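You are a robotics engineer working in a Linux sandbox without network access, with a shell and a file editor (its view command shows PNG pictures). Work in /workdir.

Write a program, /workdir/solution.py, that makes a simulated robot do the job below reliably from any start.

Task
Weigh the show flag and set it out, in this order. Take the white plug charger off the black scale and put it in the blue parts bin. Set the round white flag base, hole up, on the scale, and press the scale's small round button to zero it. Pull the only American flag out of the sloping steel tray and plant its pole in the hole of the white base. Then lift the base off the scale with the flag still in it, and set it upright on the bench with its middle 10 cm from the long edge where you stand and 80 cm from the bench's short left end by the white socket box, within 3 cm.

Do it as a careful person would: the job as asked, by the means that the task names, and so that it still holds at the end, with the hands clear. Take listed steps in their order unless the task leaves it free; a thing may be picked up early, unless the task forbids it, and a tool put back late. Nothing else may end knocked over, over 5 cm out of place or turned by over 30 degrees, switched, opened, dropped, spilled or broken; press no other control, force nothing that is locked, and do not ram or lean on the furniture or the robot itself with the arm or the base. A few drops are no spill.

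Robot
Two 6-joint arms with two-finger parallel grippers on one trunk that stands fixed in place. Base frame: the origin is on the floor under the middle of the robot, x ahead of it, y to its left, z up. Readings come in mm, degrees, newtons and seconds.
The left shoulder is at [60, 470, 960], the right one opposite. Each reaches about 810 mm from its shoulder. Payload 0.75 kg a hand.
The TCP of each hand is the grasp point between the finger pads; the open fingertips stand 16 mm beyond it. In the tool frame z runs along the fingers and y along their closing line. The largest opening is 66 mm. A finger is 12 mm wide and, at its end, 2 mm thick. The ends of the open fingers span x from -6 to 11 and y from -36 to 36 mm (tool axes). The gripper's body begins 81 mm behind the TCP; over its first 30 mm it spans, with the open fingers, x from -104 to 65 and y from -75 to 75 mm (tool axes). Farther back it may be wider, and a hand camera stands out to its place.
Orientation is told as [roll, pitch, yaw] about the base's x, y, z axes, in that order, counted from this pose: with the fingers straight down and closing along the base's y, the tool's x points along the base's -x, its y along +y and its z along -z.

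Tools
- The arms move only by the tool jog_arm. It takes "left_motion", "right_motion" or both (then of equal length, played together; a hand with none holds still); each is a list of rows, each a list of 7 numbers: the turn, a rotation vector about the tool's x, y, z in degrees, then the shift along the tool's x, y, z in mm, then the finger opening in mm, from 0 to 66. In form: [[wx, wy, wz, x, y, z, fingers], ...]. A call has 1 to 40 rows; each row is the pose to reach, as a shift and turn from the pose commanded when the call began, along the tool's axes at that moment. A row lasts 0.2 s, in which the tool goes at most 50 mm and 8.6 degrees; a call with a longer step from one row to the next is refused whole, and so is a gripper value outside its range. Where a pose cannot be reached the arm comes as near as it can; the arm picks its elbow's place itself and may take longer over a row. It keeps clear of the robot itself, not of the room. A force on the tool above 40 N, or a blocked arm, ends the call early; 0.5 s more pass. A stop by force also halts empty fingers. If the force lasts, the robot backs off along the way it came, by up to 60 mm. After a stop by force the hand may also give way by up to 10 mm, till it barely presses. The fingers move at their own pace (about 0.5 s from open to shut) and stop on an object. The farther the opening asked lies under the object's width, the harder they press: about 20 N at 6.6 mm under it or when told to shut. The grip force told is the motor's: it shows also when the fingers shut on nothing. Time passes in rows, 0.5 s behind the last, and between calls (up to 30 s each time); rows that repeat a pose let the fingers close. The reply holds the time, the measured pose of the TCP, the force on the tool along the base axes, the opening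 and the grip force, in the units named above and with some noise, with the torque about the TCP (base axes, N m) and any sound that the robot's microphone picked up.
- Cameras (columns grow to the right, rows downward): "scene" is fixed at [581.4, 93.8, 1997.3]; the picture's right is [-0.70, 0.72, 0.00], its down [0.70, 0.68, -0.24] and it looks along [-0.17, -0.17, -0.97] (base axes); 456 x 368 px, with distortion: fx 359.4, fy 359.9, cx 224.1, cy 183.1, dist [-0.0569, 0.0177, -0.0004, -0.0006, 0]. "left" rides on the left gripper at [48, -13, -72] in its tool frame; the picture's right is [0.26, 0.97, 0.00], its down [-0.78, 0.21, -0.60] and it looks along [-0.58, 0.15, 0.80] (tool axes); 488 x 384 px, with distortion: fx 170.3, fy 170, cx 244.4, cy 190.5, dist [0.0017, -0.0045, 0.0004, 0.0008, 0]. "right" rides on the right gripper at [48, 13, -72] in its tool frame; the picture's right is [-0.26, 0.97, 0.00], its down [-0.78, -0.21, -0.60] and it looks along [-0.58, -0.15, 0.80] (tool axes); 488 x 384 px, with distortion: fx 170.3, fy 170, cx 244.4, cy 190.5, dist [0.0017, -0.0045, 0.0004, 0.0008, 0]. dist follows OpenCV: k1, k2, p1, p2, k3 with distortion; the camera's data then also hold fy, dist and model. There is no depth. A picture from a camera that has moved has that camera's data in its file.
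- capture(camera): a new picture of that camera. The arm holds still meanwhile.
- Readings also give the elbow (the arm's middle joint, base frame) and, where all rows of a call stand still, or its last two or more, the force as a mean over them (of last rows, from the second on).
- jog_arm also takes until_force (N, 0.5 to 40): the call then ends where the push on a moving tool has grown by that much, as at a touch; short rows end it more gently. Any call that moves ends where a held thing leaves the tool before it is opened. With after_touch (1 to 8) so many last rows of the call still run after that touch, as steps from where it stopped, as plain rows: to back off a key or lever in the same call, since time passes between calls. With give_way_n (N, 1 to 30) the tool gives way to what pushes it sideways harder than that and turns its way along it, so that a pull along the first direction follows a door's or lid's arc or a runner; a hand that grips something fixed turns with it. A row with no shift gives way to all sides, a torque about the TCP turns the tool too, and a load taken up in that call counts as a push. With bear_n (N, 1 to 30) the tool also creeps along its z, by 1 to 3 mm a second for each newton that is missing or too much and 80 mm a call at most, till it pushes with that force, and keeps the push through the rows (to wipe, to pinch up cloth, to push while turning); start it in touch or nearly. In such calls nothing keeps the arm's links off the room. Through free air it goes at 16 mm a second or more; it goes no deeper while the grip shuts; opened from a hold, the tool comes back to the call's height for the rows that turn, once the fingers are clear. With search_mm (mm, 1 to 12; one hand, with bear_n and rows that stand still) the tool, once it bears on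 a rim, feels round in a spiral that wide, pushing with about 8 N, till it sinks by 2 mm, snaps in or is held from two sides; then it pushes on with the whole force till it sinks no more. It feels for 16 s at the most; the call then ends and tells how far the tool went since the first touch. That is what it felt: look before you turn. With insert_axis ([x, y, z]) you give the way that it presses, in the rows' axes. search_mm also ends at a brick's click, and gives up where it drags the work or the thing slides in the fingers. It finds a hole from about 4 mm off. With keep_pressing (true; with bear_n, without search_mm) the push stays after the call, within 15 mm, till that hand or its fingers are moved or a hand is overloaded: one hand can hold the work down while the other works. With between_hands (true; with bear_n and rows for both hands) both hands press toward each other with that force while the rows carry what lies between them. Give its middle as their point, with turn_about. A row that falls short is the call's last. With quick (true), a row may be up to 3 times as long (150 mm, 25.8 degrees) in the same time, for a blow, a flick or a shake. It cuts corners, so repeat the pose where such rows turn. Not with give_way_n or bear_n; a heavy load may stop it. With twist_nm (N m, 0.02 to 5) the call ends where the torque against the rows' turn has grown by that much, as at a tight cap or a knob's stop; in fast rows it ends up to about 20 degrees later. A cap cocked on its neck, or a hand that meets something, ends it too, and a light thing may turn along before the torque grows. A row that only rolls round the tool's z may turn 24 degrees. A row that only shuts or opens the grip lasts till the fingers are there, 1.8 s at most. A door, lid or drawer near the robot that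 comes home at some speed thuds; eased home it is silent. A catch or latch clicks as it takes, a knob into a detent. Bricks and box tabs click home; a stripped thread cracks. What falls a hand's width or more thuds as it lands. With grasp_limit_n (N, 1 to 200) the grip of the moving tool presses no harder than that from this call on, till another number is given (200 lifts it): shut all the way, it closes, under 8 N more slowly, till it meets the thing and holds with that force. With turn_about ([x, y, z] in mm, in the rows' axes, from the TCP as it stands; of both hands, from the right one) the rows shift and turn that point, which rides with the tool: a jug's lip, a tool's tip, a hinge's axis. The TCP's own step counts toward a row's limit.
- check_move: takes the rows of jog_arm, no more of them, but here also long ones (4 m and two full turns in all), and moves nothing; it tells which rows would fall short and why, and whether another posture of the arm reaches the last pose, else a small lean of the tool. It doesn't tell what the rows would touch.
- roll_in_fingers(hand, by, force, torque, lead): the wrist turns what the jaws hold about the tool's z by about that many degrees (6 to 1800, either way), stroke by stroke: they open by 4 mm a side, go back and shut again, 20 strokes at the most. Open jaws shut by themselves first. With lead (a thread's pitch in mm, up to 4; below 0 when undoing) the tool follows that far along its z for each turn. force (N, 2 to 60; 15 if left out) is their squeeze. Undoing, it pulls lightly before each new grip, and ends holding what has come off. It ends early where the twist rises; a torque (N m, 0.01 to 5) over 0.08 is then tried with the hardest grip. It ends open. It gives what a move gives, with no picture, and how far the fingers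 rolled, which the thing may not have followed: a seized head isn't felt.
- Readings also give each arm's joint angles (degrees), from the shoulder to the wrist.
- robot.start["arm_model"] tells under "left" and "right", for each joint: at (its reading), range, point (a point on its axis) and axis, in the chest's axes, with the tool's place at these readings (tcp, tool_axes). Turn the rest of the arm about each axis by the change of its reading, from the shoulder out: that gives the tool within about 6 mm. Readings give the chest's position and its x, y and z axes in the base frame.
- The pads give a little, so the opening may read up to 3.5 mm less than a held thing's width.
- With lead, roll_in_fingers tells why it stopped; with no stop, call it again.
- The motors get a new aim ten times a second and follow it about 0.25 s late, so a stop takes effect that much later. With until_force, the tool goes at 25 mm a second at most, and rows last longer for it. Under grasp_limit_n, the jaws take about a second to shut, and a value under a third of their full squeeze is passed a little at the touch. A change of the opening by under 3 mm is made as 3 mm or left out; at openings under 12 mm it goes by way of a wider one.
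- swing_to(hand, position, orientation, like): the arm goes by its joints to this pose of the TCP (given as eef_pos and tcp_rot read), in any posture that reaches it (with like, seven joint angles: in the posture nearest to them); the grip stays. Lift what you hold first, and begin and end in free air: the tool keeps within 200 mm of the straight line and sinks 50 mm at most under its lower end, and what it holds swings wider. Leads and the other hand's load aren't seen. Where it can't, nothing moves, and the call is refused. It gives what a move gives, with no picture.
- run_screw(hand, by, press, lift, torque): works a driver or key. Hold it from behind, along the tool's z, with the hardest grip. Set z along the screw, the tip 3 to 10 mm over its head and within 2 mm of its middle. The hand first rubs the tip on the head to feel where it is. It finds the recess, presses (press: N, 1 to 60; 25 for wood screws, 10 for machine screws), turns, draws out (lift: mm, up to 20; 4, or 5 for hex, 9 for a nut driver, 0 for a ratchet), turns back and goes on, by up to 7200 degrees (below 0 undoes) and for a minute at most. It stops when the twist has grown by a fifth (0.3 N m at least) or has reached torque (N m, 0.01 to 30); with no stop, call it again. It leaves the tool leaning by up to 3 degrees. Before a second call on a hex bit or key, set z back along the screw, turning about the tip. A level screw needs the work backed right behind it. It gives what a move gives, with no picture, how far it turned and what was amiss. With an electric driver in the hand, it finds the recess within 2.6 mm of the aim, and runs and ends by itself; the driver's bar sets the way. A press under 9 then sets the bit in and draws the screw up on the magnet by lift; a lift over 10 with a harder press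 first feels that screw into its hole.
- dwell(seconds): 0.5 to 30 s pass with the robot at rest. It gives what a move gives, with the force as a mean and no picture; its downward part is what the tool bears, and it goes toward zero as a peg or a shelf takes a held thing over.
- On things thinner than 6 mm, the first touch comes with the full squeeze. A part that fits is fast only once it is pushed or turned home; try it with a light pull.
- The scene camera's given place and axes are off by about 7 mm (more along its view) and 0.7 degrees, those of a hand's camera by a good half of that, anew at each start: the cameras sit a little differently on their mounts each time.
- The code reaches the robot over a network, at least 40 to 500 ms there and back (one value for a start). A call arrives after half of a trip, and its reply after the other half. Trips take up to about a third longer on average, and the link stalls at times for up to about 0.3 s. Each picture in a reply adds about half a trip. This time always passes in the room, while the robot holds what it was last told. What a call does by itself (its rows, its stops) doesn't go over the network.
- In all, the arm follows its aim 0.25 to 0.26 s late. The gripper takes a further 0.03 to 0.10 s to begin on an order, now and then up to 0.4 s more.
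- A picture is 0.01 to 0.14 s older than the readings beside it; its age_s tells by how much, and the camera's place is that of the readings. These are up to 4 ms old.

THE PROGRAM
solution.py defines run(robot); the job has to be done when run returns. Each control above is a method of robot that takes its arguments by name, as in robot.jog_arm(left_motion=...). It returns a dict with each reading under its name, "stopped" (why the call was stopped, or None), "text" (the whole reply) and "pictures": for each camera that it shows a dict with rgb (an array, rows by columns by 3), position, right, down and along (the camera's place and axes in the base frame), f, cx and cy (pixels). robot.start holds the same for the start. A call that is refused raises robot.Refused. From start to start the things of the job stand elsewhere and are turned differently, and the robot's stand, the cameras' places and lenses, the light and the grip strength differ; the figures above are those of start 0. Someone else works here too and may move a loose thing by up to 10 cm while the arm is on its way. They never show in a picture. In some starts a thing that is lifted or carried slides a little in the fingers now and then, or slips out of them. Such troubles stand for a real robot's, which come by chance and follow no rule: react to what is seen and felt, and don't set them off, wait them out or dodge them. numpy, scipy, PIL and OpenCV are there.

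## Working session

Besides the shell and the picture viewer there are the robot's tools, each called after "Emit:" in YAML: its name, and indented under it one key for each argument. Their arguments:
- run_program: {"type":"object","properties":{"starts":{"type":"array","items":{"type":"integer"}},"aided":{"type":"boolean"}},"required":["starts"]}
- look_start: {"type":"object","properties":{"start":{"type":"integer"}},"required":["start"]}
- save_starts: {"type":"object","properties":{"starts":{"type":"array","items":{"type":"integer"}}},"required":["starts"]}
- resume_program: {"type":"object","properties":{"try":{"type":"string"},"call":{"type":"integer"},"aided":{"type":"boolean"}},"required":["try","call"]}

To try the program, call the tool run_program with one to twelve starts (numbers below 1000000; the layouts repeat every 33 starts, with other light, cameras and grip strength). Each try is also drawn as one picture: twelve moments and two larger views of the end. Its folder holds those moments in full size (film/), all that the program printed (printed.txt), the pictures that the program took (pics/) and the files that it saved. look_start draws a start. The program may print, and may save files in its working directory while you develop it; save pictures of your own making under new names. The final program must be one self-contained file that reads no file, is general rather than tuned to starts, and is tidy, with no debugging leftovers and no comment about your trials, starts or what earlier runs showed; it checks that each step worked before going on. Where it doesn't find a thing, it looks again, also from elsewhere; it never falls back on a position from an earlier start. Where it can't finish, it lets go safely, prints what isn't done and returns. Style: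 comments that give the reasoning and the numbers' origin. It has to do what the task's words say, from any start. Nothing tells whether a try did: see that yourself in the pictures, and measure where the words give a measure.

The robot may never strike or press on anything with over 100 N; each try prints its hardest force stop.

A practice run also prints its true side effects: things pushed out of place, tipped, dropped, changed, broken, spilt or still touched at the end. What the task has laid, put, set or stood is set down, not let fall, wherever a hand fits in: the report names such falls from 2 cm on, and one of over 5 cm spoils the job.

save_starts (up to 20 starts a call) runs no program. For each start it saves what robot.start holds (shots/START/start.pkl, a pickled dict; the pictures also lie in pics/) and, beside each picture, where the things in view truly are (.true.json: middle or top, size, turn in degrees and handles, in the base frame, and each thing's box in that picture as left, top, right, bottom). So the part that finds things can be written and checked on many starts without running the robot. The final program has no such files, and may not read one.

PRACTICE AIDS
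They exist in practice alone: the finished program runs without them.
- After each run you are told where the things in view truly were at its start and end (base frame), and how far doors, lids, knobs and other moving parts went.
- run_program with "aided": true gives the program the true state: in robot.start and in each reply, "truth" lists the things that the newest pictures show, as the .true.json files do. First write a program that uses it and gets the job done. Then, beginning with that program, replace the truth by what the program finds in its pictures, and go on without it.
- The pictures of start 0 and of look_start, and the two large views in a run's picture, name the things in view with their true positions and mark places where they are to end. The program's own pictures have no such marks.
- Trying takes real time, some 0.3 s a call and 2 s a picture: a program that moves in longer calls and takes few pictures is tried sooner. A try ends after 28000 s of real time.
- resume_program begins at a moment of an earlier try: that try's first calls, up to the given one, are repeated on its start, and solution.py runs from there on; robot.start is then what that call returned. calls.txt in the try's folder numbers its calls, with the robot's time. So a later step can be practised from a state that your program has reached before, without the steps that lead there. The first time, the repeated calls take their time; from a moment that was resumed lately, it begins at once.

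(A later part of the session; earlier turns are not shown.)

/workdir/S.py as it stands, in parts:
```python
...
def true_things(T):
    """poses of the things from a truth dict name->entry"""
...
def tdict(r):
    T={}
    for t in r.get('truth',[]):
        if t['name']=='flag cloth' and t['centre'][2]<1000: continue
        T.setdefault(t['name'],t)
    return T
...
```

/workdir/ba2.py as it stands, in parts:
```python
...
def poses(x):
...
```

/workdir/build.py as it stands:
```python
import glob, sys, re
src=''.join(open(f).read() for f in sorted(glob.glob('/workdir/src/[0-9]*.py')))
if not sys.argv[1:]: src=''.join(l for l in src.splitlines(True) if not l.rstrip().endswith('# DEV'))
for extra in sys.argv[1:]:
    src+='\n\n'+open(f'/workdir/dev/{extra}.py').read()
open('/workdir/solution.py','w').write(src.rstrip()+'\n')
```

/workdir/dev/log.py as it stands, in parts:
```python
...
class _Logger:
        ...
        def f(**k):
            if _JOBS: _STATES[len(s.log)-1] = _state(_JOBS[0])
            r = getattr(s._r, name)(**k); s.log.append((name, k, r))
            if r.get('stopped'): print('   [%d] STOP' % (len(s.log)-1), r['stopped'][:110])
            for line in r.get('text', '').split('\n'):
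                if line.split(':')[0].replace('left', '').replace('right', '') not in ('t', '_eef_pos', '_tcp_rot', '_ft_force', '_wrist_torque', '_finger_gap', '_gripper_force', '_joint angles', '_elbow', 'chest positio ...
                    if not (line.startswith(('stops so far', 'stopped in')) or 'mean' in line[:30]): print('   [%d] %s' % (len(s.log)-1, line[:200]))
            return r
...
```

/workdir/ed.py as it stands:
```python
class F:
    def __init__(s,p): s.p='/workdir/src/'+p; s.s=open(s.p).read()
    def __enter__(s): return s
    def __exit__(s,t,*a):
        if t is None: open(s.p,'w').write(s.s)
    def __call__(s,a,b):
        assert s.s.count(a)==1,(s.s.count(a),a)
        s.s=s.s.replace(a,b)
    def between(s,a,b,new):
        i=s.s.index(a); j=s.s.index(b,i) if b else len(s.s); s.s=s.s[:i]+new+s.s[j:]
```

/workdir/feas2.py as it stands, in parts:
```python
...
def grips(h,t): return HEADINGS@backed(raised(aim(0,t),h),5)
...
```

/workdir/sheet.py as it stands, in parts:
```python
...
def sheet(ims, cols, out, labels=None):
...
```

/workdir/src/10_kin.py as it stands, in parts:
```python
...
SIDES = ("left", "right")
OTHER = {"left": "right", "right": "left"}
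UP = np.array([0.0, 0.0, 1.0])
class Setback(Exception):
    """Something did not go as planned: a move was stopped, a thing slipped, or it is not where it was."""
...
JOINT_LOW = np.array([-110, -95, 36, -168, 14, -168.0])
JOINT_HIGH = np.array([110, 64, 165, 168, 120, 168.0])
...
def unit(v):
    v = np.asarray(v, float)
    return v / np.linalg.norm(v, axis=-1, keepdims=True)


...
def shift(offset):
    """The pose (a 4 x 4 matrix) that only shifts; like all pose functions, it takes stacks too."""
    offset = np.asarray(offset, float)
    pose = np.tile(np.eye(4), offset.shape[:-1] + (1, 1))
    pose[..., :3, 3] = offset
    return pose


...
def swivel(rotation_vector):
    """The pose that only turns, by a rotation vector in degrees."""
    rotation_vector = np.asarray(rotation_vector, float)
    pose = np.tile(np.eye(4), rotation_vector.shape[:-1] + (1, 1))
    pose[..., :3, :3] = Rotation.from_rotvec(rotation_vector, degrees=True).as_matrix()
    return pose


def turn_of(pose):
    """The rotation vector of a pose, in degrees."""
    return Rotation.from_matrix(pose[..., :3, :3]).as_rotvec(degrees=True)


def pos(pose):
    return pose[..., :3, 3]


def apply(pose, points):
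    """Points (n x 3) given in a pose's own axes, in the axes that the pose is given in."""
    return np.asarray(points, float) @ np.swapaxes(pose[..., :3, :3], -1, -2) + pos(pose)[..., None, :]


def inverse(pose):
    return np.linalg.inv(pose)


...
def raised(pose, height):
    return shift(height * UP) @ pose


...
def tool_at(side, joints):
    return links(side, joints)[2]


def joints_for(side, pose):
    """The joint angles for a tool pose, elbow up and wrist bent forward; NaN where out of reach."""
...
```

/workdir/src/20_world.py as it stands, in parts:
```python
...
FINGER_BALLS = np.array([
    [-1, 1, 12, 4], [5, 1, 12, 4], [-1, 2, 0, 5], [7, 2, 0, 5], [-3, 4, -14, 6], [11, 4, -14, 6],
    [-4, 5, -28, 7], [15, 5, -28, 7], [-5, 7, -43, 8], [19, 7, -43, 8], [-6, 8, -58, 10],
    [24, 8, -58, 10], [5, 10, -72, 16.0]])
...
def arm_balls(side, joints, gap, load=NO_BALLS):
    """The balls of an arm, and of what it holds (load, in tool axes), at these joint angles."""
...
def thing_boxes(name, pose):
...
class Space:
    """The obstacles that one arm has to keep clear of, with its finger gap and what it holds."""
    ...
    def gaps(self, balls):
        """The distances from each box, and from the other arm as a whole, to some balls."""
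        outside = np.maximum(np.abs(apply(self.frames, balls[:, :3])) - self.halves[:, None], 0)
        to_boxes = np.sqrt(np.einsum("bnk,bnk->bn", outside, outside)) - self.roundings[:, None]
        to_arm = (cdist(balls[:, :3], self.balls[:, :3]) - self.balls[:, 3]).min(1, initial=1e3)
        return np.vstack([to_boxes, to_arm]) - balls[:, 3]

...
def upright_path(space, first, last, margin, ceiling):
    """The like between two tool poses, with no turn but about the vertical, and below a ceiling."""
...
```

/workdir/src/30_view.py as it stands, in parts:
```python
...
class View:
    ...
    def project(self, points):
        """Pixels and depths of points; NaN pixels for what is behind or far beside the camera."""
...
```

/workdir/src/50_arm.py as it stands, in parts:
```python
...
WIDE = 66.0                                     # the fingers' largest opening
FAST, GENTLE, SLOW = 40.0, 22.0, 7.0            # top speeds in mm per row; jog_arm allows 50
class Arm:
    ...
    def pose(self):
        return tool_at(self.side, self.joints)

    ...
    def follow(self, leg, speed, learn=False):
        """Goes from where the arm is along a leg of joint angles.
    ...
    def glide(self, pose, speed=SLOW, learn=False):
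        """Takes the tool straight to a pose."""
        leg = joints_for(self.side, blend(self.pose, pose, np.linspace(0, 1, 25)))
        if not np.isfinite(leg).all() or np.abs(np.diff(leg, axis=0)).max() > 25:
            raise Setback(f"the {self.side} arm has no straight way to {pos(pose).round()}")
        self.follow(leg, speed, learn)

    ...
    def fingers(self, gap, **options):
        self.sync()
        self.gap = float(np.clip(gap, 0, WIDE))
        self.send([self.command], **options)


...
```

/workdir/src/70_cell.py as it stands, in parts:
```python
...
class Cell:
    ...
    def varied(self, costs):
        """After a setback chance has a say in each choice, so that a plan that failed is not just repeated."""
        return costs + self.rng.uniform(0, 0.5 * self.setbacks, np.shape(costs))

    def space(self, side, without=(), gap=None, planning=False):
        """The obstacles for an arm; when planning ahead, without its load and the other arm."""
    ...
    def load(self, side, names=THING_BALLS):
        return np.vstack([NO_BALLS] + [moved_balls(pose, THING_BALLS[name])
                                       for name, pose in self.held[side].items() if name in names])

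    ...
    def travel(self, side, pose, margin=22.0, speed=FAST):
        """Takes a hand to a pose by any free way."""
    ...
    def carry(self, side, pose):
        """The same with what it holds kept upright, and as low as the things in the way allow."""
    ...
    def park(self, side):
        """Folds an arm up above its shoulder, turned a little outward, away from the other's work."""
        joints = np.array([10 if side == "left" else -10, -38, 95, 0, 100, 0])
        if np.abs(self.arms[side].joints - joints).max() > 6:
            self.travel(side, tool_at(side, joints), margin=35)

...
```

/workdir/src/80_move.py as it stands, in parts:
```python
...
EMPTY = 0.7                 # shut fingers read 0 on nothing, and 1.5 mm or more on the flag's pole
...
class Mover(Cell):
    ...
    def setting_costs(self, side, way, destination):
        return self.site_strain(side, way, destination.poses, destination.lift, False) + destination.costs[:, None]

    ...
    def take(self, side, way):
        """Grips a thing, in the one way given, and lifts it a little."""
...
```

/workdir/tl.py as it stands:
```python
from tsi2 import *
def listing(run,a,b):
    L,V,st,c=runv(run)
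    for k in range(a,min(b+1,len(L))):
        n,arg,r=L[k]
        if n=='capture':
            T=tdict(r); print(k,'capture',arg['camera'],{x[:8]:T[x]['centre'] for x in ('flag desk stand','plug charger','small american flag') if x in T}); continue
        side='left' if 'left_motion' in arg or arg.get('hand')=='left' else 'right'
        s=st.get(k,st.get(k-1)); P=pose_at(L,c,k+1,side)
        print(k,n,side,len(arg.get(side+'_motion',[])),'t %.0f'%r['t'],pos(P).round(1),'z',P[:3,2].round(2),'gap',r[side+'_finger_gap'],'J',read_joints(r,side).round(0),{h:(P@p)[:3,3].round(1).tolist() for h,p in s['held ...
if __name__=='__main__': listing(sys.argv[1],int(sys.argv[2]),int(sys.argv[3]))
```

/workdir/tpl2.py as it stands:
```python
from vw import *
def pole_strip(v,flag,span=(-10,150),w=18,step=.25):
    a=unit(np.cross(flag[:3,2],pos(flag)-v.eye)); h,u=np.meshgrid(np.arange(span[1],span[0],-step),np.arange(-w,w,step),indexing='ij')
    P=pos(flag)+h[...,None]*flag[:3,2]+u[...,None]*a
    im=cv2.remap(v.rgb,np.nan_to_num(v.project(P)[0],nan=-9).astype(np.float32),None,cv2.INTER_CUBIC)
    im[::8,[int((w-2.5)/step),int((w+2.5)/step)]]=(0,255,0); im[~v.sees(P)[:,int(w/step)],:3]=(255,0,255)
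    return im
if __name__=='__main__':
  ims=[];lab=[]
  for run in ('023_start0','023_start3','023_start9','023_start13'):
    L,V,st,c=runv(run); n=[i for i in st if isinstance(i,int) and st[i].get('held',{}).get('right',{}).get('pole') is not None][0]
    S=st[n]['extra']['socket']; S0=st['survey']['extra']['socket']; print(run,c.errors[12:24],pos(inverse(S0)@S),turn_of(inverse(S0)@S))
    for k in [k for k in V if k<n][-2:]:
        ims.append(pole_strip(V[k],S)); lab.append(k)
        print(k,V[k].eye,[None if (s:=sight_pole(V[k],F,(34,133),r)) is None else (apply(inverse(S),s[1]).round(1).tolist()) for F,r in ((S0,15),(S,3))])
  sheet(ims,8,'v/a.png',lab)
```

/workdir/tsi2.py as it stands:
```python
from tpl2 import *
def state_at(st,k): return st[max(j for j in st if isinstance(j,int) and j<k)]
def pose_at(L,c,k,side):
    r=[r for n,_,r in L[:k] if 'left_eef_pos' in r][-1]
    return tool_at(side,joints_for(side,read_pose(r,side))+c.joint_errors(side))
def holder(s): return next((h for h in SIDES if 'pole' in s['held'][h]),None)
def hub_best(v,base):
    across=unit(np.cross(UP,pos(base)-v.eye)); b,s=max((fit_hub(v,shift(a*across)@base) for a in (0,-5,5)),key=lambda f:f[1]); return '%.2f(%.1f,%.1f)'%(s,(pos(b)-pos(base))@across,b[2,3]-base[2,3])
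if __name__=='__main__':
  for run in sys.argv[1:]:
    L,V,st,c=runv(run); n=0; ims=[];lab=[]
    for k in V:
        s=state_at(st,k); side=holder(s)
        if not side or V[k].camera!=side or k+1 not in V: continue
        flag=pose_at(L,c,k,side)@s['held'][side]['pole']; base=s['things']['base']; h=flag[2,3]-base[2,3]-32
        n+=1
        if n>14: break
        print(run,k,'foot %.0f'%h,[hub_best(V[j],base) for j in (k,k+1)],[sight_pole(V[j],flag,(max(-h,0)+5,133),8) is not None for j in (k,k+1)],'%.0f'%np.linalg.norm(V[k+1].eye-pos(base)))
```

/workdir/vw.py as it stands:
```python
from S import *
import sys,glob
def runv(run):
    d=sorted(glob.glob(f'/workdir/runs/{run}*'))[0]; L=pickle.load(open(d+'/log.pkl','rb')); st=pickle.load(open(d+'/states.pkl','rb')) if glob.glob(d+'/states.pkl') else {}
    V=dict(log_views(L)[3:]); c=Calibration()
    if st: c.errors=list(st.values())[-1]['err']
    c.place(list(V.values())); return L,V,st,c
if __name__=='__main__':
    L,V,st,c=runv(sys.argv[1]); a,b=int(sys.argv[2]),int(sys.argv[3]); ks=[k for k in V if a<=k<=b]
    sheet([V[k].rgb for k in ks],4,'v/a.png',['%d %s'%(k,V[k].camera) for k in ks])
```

View /workdir/v/a.png

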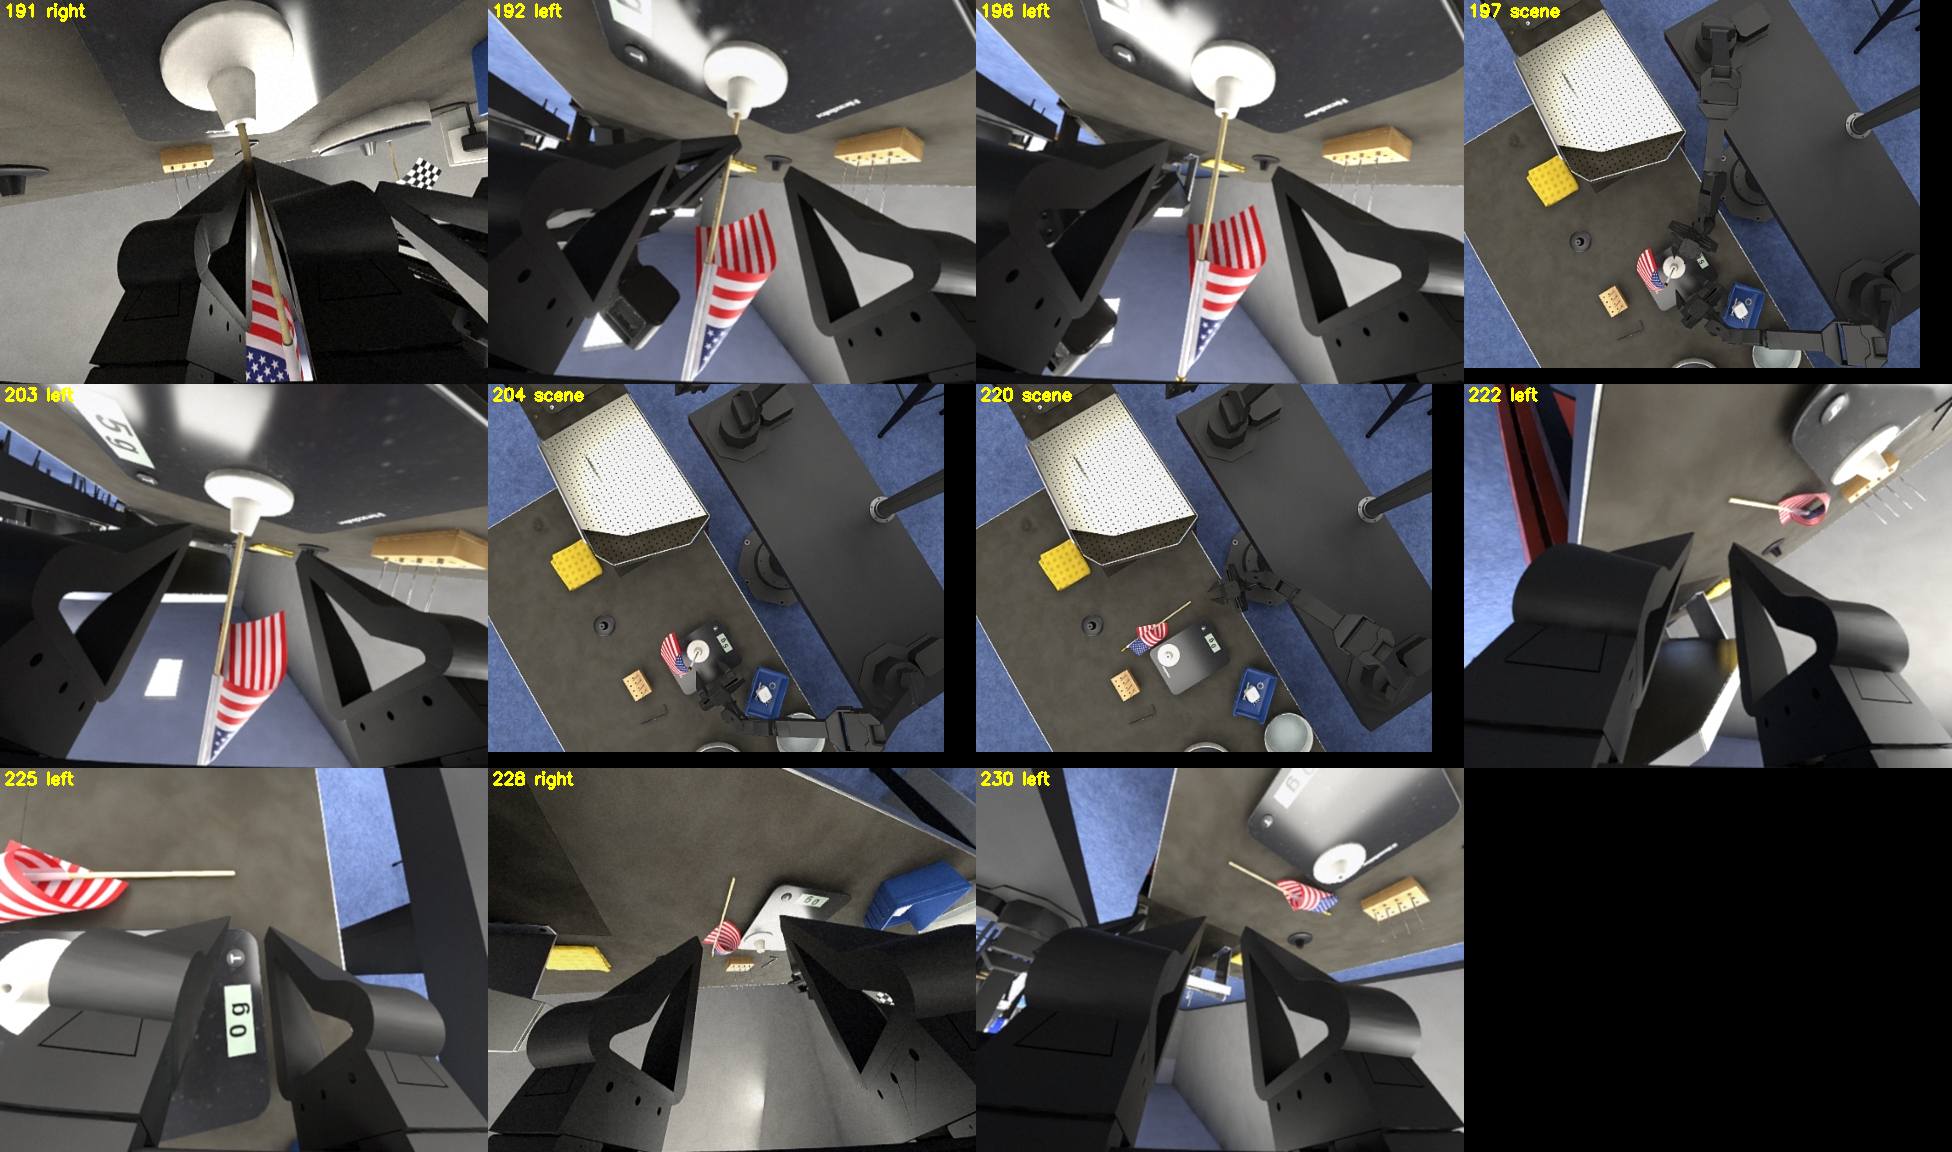

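```bash
cd /workdir && export OMP_NUM_THREADS=1 && cat > tmoved.py <<'E'
from tsi2 import *
import glob,os
def moved(run,names=('parts bin','kitchen scale pan')):
    L=pickle.load(open(f'runs/{run}/log.pkl','rb')); last={}
    for k,(n,a,r) in enumerate(L):
        T=tdict(r)
        for nm in names:
            if nm in T:
                p=np.array(T[nm].get('centre',T[nm].get('top')))
                if nm in last and np.linalg.norm(p-last[nm][1])>1.5: print(run,nm,'between',last[nm][0],k,last[nm][1],p)
                last[nm]=(k,p)
if __name__=='__main__':
    for pat in sys.argv[1:]:
        for d in sorted(glob.glob('runs/'+pat)): moved(os.path.basename(d))
E
python tmoved.py '027*' '029*'; python tl.py 029_start15 58 92 | cut -c1-200
```

```text
027_start17 parts bin between 75 76 [455. 221. 822.] [454. 224. 822.]
027_start20 parts bin between 78 79 [662. 305. 822.] [665. 309. 822.]
027_start28 parts bin between 80 81 [505. -38. 822.] [503. -39. 822.]
029_start4 parts bin between 80 81 [476. 236. 822.] [469. 238. 822.]
029_start8 parts bin between 96 97 [441. 298. 822.] [440. 300. 825.]
029_start8 parts bin between 97 98 [440. 300. 825.] [432. 304. 822.]
58 capture scene {'flag des': [525.0, -262.0, 806.0], 'plug cha': [530.0, 45.0, 820.0], 'small am': [589.0, -530.0, 1082.0]}
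59 capture scene {'flag des': [525.0, -262.0, 806.0], 'plug cha': [530.0, 45.0, 820.0], 'small am': [589.0, -530.0, 1082.0]}
60 jog_arm left 1 t 165 [ 246.5  507.4 1214.8] z [ 0.39  0.09 -0.91] gap 66.1 J [ 10. -39.  95.  -0. 100.   0.] {}
61 jog_arm left 31 t 172 [532.8  66.  876.8] z [ 0.   -0.41 -0.91] gap 66.1 J [ -34.   52.   44.  -22.   70. -122.] {}
62 capture left {'flag des': [525.0, -262.0, 806.0], 'plug cha': [530.0, 45.0, 820.0], 'small am': [589.0, -530.0, 1082.0]}
63 capture scene {'flag des': [525.0, -262.0, 806.0], 'plug cha': [530.0, 45.0, 820.0], 'small am': [589.0, -530.0, 1082.0]}
64 jog_arm left 12 t 175 [533.2  54.  850.1] z [ 0.01 -0.41 -0.91] gap 66.1 J [ -35.   56.   43.  -22.   68. -122.] {}
65 jog_arm left 2 t 176 [533.2  55.2 849.1] z [ 0.01 -0.4  -0.92] gap 66.1 J [ -35.   56.   43.  -22.   68. -122.] {}
66 jog_arm left 11 t 179 [530.7  44.8 825.5] z [ 0.01 -0.41 -0.91] gap 66.1 J [ -36.   59.   42.  -22.   66. -123.] {}
67 jog_arm left 1 t 180 [532.4  43.  825.5] z [ 0.   -0.41 -0.91] gap 34.9 J [ -36.   60.   40.  -22.   67. -123.] {'charger': [532.0, 37.4, 808.0]}
68 jog_arm left 14 t 183 [532.9  42.6 849.7] z [ 0.   -0.41 -0.91] gap 34.9 J [ -36.   59.   38.  -22.   70. -125.] {'charger': [532.4, 37.1, 832.2]}
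69 jog_arm left 17 t 185 [534.5  43.8 850.6] z [ 0.02 -0.41 -0.91] gap 34.9 J [ -36.   58.   39.  -22.   69. -124.] {'charger': [534.3, 38.2, 833.1]}
70 swing_to left 0 t 186 [535.   43.3 852.5] z [ 0.02 -0.41 -0.91] gap 34.9 J [ -36.   58.   39.  -22.   69. -124.] {'charger': [534.8, 37.7, 835.1]}
71 jog_arm left 32 t 188 [537.6  43.4 849.6] z [ 0.03 -0.42 -0.91] gap 34.9 J [ -36.   58.   40.  -22.   67. -124.] {'charger': [537.7, 37.6, 832.2]}
72 swing_to left 0 t 188 [537.2  43.5 849.7] z [ 0.03 -0.42 -0.91] gap 34.9 J [ -36.   58.   40.  -22.   67. -124.] {'charger': [537.3, 37.7, 832.3]}
73 jog_arm left 40 t 192 [544.7  41.8 865.8] z [ 0.07 -0.45 -0.89] gap 34.9 J [ -35.   56.   41.  -22.   65. -124.] {'charger': [545.5, 35.5, 848.6]}
74 jog_arm right 1 t 193 [ 244.9 -498.9 1219.8] z [ 0.43 -0.05 -0.9 ] gap 66.1 J [-11. -39.  95.   0. 100.  -1.] {}
75 capture scene {'flag des': [525.0, -262.0, 806.0], 'plug cha': [544.0, 43.0, 860.0], 'small am': [589.0, -530.0, 1082.0]}
76 swing_to left 0 t 194 [544.9  41.6 866.2] z [ 0.07 -0.45 -0.89] gap 34.9 J [ -35.   56.   41.  -22.   65. -124.] {'charger': [545.8, 35.2, 849.0]}
77 jog_arm left 14 t 195 [547.9  42.8 866.2] z [ 0.09 -0.46 -0.88] gap 34.9 J [ -35.   55.   43.  -22.   63. -123.] {'charger': [549.1, 36.4, 849.1]}
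78 swing_to left 0 t 196 [547.5  43.  866. ] z [ 0.09 -0.46 -0.89] gap 34.9 J [ -35.   55.   43.  -22.   63. -123.] {'charger': [548.7, 36.6, 848.9]}
79 jog_arm left 28 t 198 [549.2  42.7 867.3] z [ 0.1  -0.46 -0.88] gap 34.9 J [ -35.   55.   43.  -22.   62. -124.] {'charger': [550.6, 36.2, 850.2]}
80 swing_to left 0 t 198 [549.2  42.7 867.2] z [ 0.1  -0.46 -0.88] gap 34.9 J [ -35.   55.   44.  -22.   62. -124.] {'charger': [550.6, 36.2, 850.1]}
81 jog_arm left 40 t 207 [ 603.3   66.2 1039.2] z [ 0.6  -0.61 -0.51] gap 34.9 J [ -33.   32.   66.  -25.   26. -118.] {'charger': [614.2, 56.4, 1028.2]}
82 jog_arm left 13 t 210 [ 606.1   81.4 1077. ] z [ 0.69 -0.6  -0.41] gap 34.9 J [ -33.   28.   70.  -25.   18. -118.] {'charger': [618.6, 71.7, 1067.8]}
83 jog_arm left 13 t 214 [472.  184.  886.8] z [-0.   -0.4  -0.91] gap 34.9 J [ -26.   27.   89.  -27.   56. -106.] {'charger': [471.5, 178.5, 869.2]}
84 capture left {'flag des': [525.0, -262.0, 806.0], 'plug cha': [470.0, 187.0, 873.0], 'small am': [589.0, -530.0, 1082.0]}
85 capture scene {'flag des': [525.0, -262.0, 806.0], 'plug cha': [470.0, 187.0, 873.0], 'small am': [589.0, -530.0, 1082.0]}
86 jog_arm left 11 t 217 [472.7 184.1 838.5] z [ 0.   -0.41 -0.91] gap 34.9 J [ -26.   32.   91.  -30.   50. -102.] {'charger': [472.2, 178.6, 821.0]}
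87 jog_arm left 3 t 218 [475.1 181.3 836.8] z [ 0.02 -0.42 -0.91] gap 34.9 J [ -26.   32.   91.  -31.   48. -101.] {'charger': [474.8, 175.5, 819.4]}
88 jog_arm left 1 t 219 [472.  182.6 825.3] z [-0.   -0.41 -0.91] gap 45.9 J [ -26.   33.   92.  -31.   48. -100.] {}
89 jog_arm left 16 t 223 [474.9 181.6 890.7] z [ 0.   -0.41 -0.91] gap 45.9 J [ -26.   27.   88.  -28.   57. -106.] {}
90 jog_arm left 30 t 229 [459.6 191.3 913. ] z [ 0.22 -0.12 -0.97] gap 45.9 J [-35.  20.  92.   0.  54.  -9.] {}
91 capture left {'flag des': [525.0, -262.0, 806.0], 'plug cha': [473.0, 175.0, 818.0], 'small am': [589.0, -530.0, 1082.0]}
92 capture scene {'flag des': [525.0, -262.0, 806.0], 'plug cha': [473.0, 175.0, 818.0], 'small am': [589.0, -530.0, 1082.0]}
```

```bash
cd /workdir && export OMP_NUM_THREADS=1 && cat > tbc.py <<'E'
from tsi2 import *
import glob,os
for d in sorted(glob.glob('runs/02[6-9]*'))+sorted(glob.glob('runs/03*')):
    run=os.path.basename(d)
    try: L,V,st,c=runv(run)
    except Exception: continue
    if 'charger_to_bin' not in st: continue
    ks=[k for k in st if isinstance(k,int) and any('charger' in h for h in st[k]['held'].values())]
    k=max(ks); s=st[k]; side=next(h for h in SIDES if 'charger' in s['held'][h])
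    T0=true_things(tdict(L[k-3][2])); T1=true_things(tdict(L[k+3][2]))
    if 'bin' not in T0: print(run,'no bin'); continue
    out=[]
    for j in (k,k+1,k+2):
        r=L[j][2]; P=pose_at(L,c,j+1,side); sp=Space(side,r[side+'_finger_gap'],thing_boxes('bin',T0['bin']))
        B=arm_balls(side,joints_for(side,P),r[side+'_finger_gap']); g=sp.gaps(B)[:4]; i=np.unravel_index(np.argmin(g),g.shape)
        out.append('%.1f(b%d) %s'%(g.min(),i[1],pos(inverse(T0['bin'])@P).round()))
    P=inverse(T0['bin'])@pose_at(L,c,k+1,side)
    print(run,side[0],' | '.join(out),'y',P[:3,1].round(1),'z',P[:3,2].round(1),'binerr',(pos(s['things']['bin'])-pos(T0['bin']))[:2].round(),'moved %.0f'%np.linalg.norm(pos(T1['bin'])-pos(T0['bin'])) if 'bin' in T1 else '')
E
python tbc.py; python vw.py 029_start8 90 101
```

```text
026_start10 l 11.7(b8) [ 5.  4. 36.] | 10.9(b8) [ 5.  4. 35.] | 42.2(b13) [  8.   2. 102.] y [-1.   0.1 -0. ] z [-0.  -0.4 -0.9] binerr [4. 3.] moved 0
026_start11 r 24.4(b9) [-8.  2. 39.] | 22.0(b9) [-9.  1. 36.] | 42.0(b0) [ -7.   0. 102.] y [-1. -0. -0.] z [ 0.  0. -1.] binerr [-9. -1.] moved 0
026_start13 r 23.4(b9) [-7.  1. 35.] | 21.2(b9) [-8.  1. 32.] | 40.8(b1) [-7.  0. 99.] y [-1. -0. -0.] z [ 0. -0. -1.] binerr [-7.  1.] moved 0
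026_start16 l 16.2(b8) [ 4.  1. 38.] | 15.4(b8) [ 4.  1. 38.] | 40.4(b14) [  5.  -0. 102.] y [ 1.  -0.1 -0. ] z [ 0.   0.4 -0.9] binerr [ 5. -0.] moved 0
026_start18 l 22.6(b7) [ 2. -4. 36.] | 22.1(b7) [ 2. -4. 35.] | 35.5(b1) [ 4. -4. 99.] y [-1.  -0.1  0. ] z [ 0.  -0.2 -1. ] binerr [-4. -1.] moved 0
026_start3 l 22.9(b7) [-4.  7. 35.] | 23.2(b7) [-4.  7. 34.] | 36.0(b1) [ -5.   7. 101.] y [ 1.  0. -0.] z [-0.   0.2 -1. ] binerr [-4.  8.] moved 0
027_start1 l 27.0(b20) [ 6. -3. 40.] | 26.9(b20) [ 6. -3. 39.] | 41.3(b14) [  7.  -2. 104.] y [-1.  0. -0.] z [-0.  -0.2 -1. ] binerr [ 5. -2.] moved 0
027_start17 l 1.2(b36) [-7.  2. 45.] | 1.0(b36) [-7.  2. 44.] | 32.1(b14) [ -6.   3. 109.] y [-0.1 -1.   0.1] z [-0.6  0.  -0.8] binerr [ 5. -1.] moved 3
027_start2 l 22.5(b22) [-2.  0. 36.] | 21.7(b22) [-2. -0. 35.] | 44.6(b1) [ -4.   2. 101.] y [-1.  0.  0.] z [-0. -0. -1.] binerr [ 1. -0.] moved 0
027_start20 l 7.9(b21) [-13.   6.  41.] | 5.4(b21) [-13.   6.  39.] | 31.7(b13) [-14.  11.  98.] y [-0.9 -0.4 -0. ] z [ 0.2 -0.4 -0.9] binerr [-4.  9.] moved 5
027_start23 l 11.7(b21) [ 1.  6. 36.] | 11.6(b21) [ 0.  6. 36.] | 44.5(b0) [ 2.  6. 98.] y [-1. -0. -0.] z [ 0.  -0.4 -0.9] binerr [-5. -0.] moved 0
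027_start26 l 24.2(b9) [ 2. -0. 39.] | 24.2(b9) [ 2. -0. 39.] | 46.7(b1) [  2.  -1. 106.] y [1. 0. 0.] z [ 0.  0. -1.] binerr [-0.  1.] moved 0
027_start27 l 26.2(b8) [-6.  1. 36.] | 25.8(b8) [-6.  0. 36.] | 41.0(b14) [-5. -1. 98.] y [ 1. -0. -0.] z [ 0.   0.2 -1. ] binerr [ 4. -1.] moved 0
027_start28 r 10.8(b8) [ 7.  0. 42.] | 10.7(b8) [ 7.  0. 41.] | 38.2(b13) [10.  4. 98.] y [-1.  0.  0.] z [-0.  -0.6 -0.8] binerr [-0. -1.] moved 2
029_start12 l 20.8(b21) [-3.  1. 44.] | 21.3(b21) [-2.  2. 43.] | 45.0(b1) [ -3.   1. 107.] y [ 1.  0. -0.] z [-0.   0.4 -0.9] binerr [1. 3.] moved 0
029_start14 l 19.4(b10) [ 8. -3. 37.] | 18.3(b10) [ 8. -3. 36.] | 38.0(b14) [  8.  -3. 101.] y [-1.  0. -0.] z [-0.  -0.4 -0.9] binerr [ 7. -4.] moved 0
029_start15 l 17.3(b21) [-5.  6. 47.] | 9.6(b8) [-8.  8. 35.] | 43.7(b0) [ -5.   7. 101.] y [-1. -0. -0.] z [ 0.  -0.4 -0.9] binerr [3. 2.] moved 0
029_start4 l 11.6(b6) [-0.  5. 38.] | 7.4(b6) [-1.  5. 38.] | 27.0(b0) [-1.  9. 99.] y [-0.7  0.7  0. ] z [-0.1 -0.1 -1. ] binerr [-3.  4.] moved 7
029_start5 l 16.4(b8) [ 0.  3. 40.] | 14.2(b8) [-1.  3. 36.] | 42.7(b14) [ -2.   2. 101.] y [-1.  0. -0.] z [ 0.  -0.4 -0.9] binerr [-2.  1.] moved 0
029_start6 l 27.6(b18) [-4.  5. 43.] | 26.8(b20) [-2.  5. 42.] | 42.2(b1) [ -5.   5. 108.] y [ 1. -0. -0.] z [-0.   0.3 -1. ] binerr [ 2. -2.] moved 0
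029_start7 l 24.5(b8) [ 8.  2. 36.] | 24.3(b8) [ 8.  2. 36.] | 41.3(b13) [  8.   2. 101.] y [-1.  0. -0.] z [ 0.  -0.2 -1. ] binerr [7. 3.] moved 0
029_start8 l 14.8(b8) [ 0.  7. 40.] | 11.1(b8) [-0.  6. 40.] | 29.6(b14) [  0.   3. 102.] y [ 0.7 -0.7 -0. ] z [ 0.3  0.3 -0.9] binerr [2. 1.] moved 11
```

View /workdir/v/a.png

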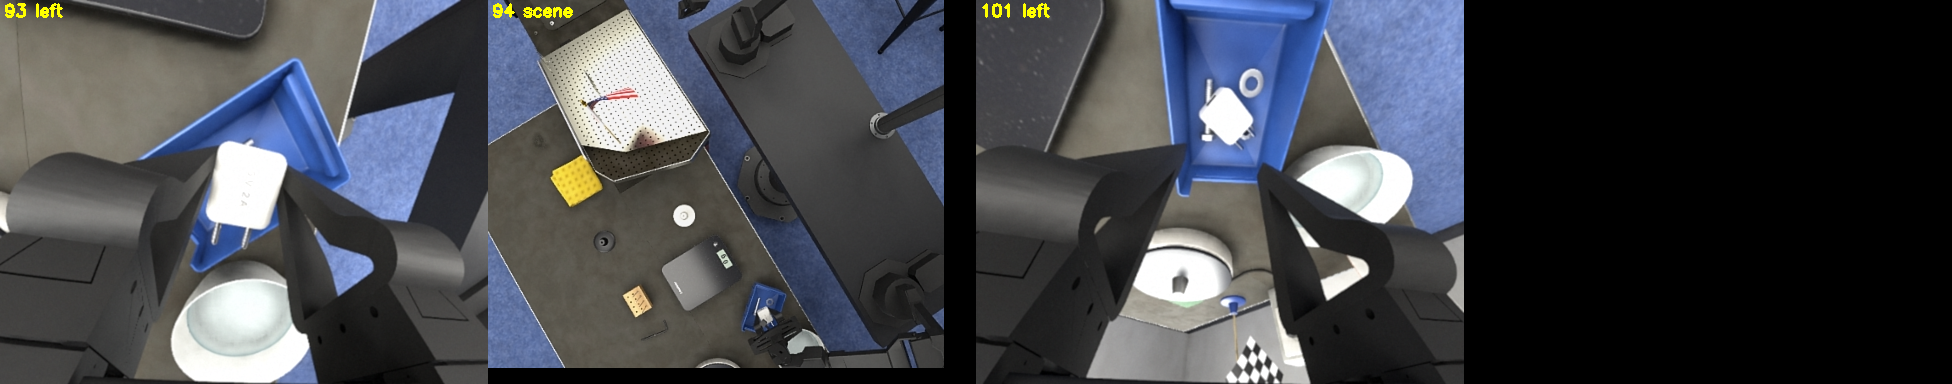

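```bash
cd /workdir && export OMP_NUM_THREADS=1 && python - <<'E'
from tsi2 import *
ims=[];lab=[]
# views in which the other hand's fingers are near and in the picture
cands=[]
for run in ('027_start20','027_start26','026_start16','026_start10','026_start3','029_start8'):
    L,V,st,c=runv(run)
    for k,v in V.items():
        if v.camera=='scene': continue
        o=OTHER[v.camera]; P=pose_at(L,c,k,o); r=[r for n,_,r in L[:k] if 'left_eef_pos' in r][-1]
        pts=apply(P,[[0,-30,-40],[0,30,-40],[0,0,10]]); px,d=v.project(pts)
        if np.isfinite(px).all() and (px>20).all() and (px<[468,250]).all() and d.max()<330:
            ax=abs(unit(pos(P)-v.eye)@P[:3,0]); cands.append((ax,run,k,v,P,r[o+'_finger_gap'],d.mean()))
cands.sort(key=lambda c:-c[0]); print([(round(c[0],2),c[1],c[2],round(c[6])) for c in cands[:12]])
seen=set()
for ax,run,k,v,P,gap,d in cands:
    if (run,k//12) in seen: continue
    seen.add((run,k//12))
    # picture in the tool's y-z plane
    z,y=np.meshgrid(np.arange(-110,30,.3),np.arange(-85,85,.3),indexing='ij'); G=apply(P,np.stack([0*y+4,y,z],-1))
    im=cv2.remap(v.rgb,np.nan_to_num(v.project(G)[0],nan=-9).astype(np.float32),None,cv2.INTER_CUBIC); im=(255*(im/255.)**.55).astype(np.uint8)
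    for b in FINGER_BALLS:
        for sg in (-1,1): cv2.circle(im,(int((sg*(b[1]+gap/2)+85)/.3),int((b[2]+110)/.3)),int(b[3]/.3),(0,255,0),1)
    ims.append(im); lab.append('%s %d %.2f'%(run,k,ax))
    if len(ims)==3: break
L,V,st,c=runv('029_start8')
for k in (93,101,203):
    v=V[k]; P=pose_at(L,c,k,'left'); gap=[r for n,_,r in L[:k] if 'left_eef_pos' in r][-1]['left_finger_gap']
    im=(255*(v.rgb/255.)**.55).astype(np.uint8); im=cv2.resize(im,(567,446)); s=567/488
    for zz in (0,-15,-30,-45,-60):
        for th in (0,10,20,30):
            for sg in (-1,1):
                p=v.project(apply(P,[[10-zz*.3,sg*(gap/2+th),zz]]))[0][0]
                if np.isfinite(p).all(): cv2.circle(im,(p*s).astype(int).tolist(),2,(255,0,0) if zz==-30 else (0,255,0),-1)
    ims.append(np.pad(im,((0,21),(0,0),(0,0)))); lab.append(k)
sheet(ims,3,'v/a.png',lab)
E
```

```text
[(np.float64(0.97), '029_start8', 254, 222), (np.float64(0.95), '026_start16', 218, 142), (np.float64(0.91), '029_start8', 265, 260), (np.float64(0.86), '029_start8', 228, 273), (np.float64(0.82), '029_start8', 251, 273), (np.float64(0.63), '029_start8', 230, 253), (np.float64(0.62), '029_start8', 277, 257), (np.float64(0.62), '029_start8', 249, 105), (np.float64(0.55), '029_start8', 239, 288), (np.float64(0.52), '027_start26', 250, 260), (np.float64(0.49), '027_start26', 334, 259), (np.float64(0.45), '029_start8', 177, 106)]
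```

View /workdir/v/a.png

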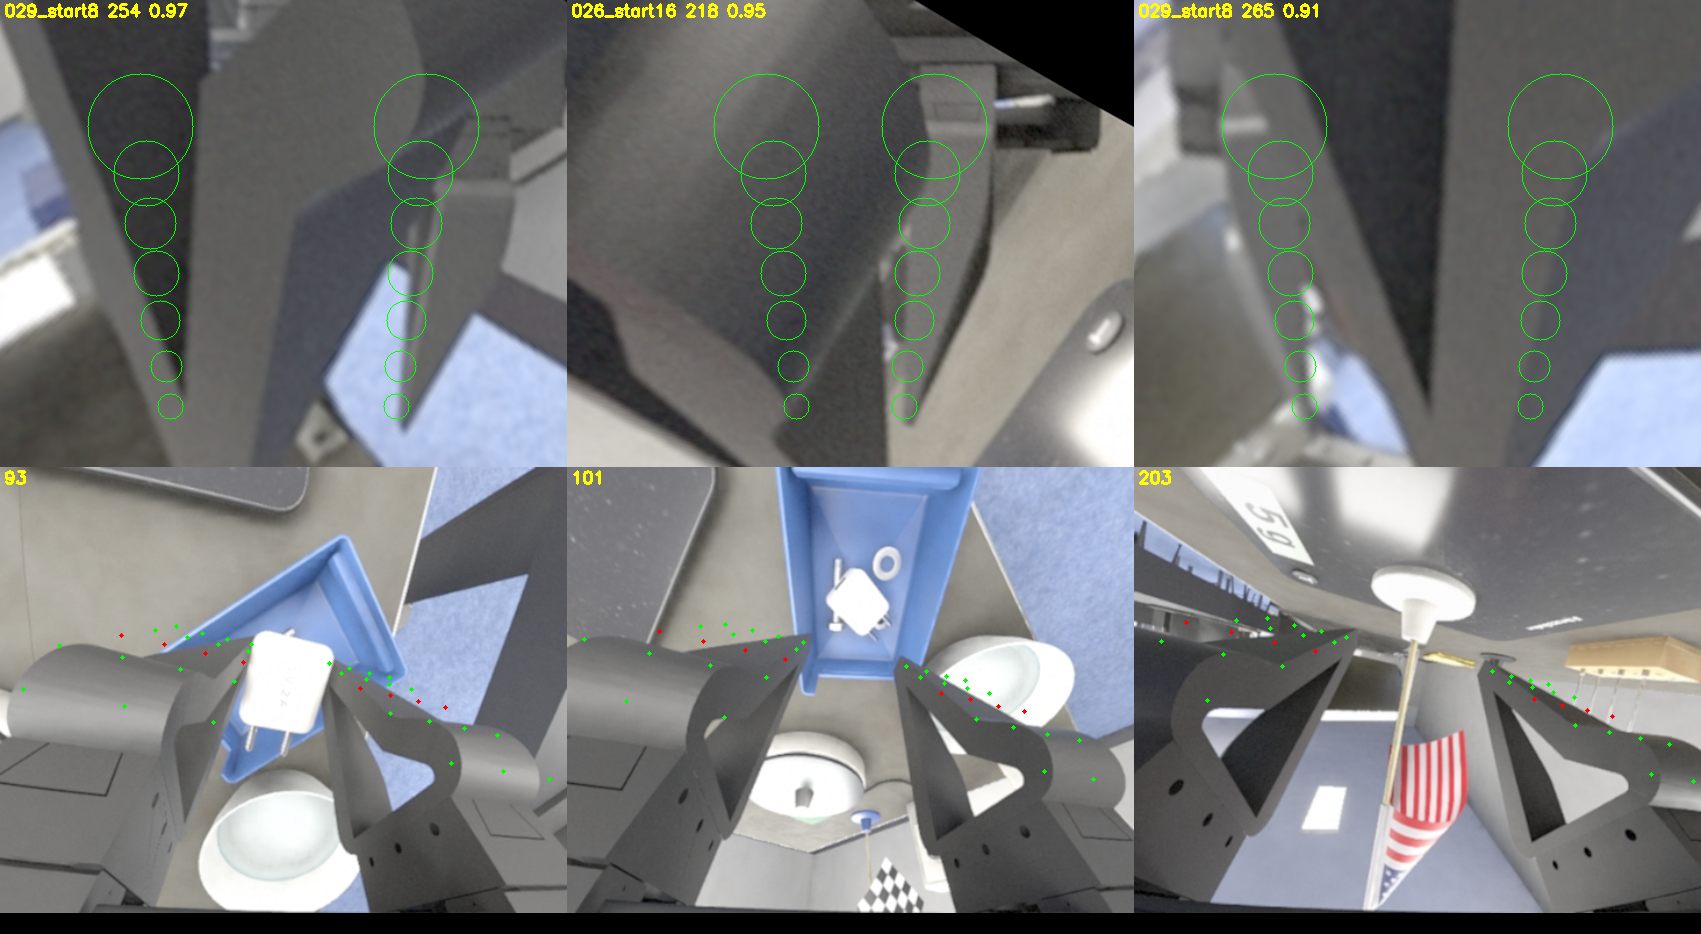

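```bash
cd /workdir && export OMP_NUM_THREADS=1 && python - <<'E'
from ed import F
with F('20_world.py') as r:
    r.between("FINGER_BALLS = np.array([","HAND_BALLS","""FINGER_BALLS = np.array([
    [-1, 1, 12, 4], [5, 1, 12, 4], [-1, 4, 0, 6], [7, 4, 0, 6], [0, 8, -14, 9], [8, 8, -14, 9],
    [1, 12, -29, 12], [10, 12, -29, 12], [1, 15, -45, 14], [13, 15, -45, 14], [-1, 15, -60, 14],
    [20, 15, -60, 14], [5, 14, -74, 16.0]])
""")
with F('30_view.py') as r:
    r("sections = ((19, (-8, 12), 5), (-52, (-16, 34), 20), (-80, (-20, 20), 20))","sections = ((19, (-8, 12), 5), (-42, (-14, 29), 30), (-52, (-16, 34), 30), (-80, (-20, 20), 30))")
with F('70_cell.py') as r:
    r.between('        """The same with what it holds kept upright','    def park(','''        """The same with what it holds kept upright, and as low as the things in the way allow.

        Should it slip, it then lands on its underside. The base with the flag goes slowly, or the
        hand would run on into the pole.
        """
        arm, held = self.arms[side], self.held[side]
        lean = np.degrees(np.cross(arm.pose[:3, :3] @ pose[2, :3], UP))
        if np.linalg.norm(lean) > 3:
            arm.glide(shift(pos(arm.pose)) @ swivel(lean) @ shift(-pos(arm.pose)) @ arm.pose)
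        start = tool_at(side, np.clip(arm.joints, JOINT_LOW + 0.3, JOINT_HIGH - 0.3))
        for headroom, margin in ((10, 14), (70, 14), (70, 7), (200, 7)):
            legs = upright_path(self.space(side), start, pose, margin, max(start[2, 3], pose[2, 3]) + headroom)
            if legs:
                for leg in legs:
                    arm.follow(leg, 1.3 * SLOW if "base" in held and "pole" in held else GENTLE)
                return
        if "base" in held:
            raise Setback(f"the {side} arm finds no way to carry the base to {pos(pose).round()}")
        self.travel(side, pose, speed=GENTLE)

''')
with F('80_move.py') as r:
    r("EMPTY = 0.7                 # shut fingers read 0 on nothing, and 1.5 mm or more on the flag's pole\n",
      "EMPTY = 0.9                 # on nothing the fingers read as ordered; shut on the flag's pole, 1.5 mm more at least\n")
    r('''@dataclass
class Destination:''','''def flip_costs(side, tools, joints):
    """What it costs to get between tool poses and a posture: a wrist that has to flip over makes a wide detour."""
    return np.nan_to_num(np.abs(joints_for(side, tools) - joints)[..., 3]) / 60


@dataclass
class Destination:''')
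    r('''    def take(self, side, way):
        """Grips a thing, in the one way given, and lifts it a little."""''','''    def take(self, side, way, destination):
        """Grips a thing, in the one way given and ready for its destination, and lifts it a little."""''')
    r('''        tool = guises[np.argmin(self.varied(costs))] @ way.grips[0]
''','''        last = destination.poses[np.argmin(self.setting_costs(side, way, destination))] @ way.grips[0]
        costs += flip_costs(side, guises @ way.grips[0], joints_for(side, last))
        tool = guises[np.argmin(self.varied(costs))] @ way.grips[0]
''')
    r('''        arm.fingers(0)
        if not -6 <''','''        arm.fingers(way.width - 11)     # the full squeeze; shut, they would snap onto the pole if the base slipped
        if not -6 <''')
    r('''        costs += np.linalg.norm(turn_of(inverse(arm.pose) @ tools), axis=1) / 200
''','''        costs += np.linalg.norm(turn_of(inverse(arm.pose) @ tools), axis=1) / 200 + flip_costs(side, tools, arm.joints)
''')
    r("        (self.carry if way.round else self.travel)(side, raised(tool, destination.lift))\n","        self.carry(side, raised(tool, destination.lift))\n")
    r("                self.take(side, chosen)\n","                self.take(side, chosen, place)\n")
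    r("            if held and arm.width < (EMPTY if len(held) == 2 else 9):","            if held and arm.width < arm.gap + EMPTY:")
    r("arm.fingers(max(arm.gap, min(arm.width + 20, WIDE)))","arm.fingers(max(arm.gap, min(arm.width + 25, WIDE)))")
E
python build.py state log
```

```text
(no output)
```

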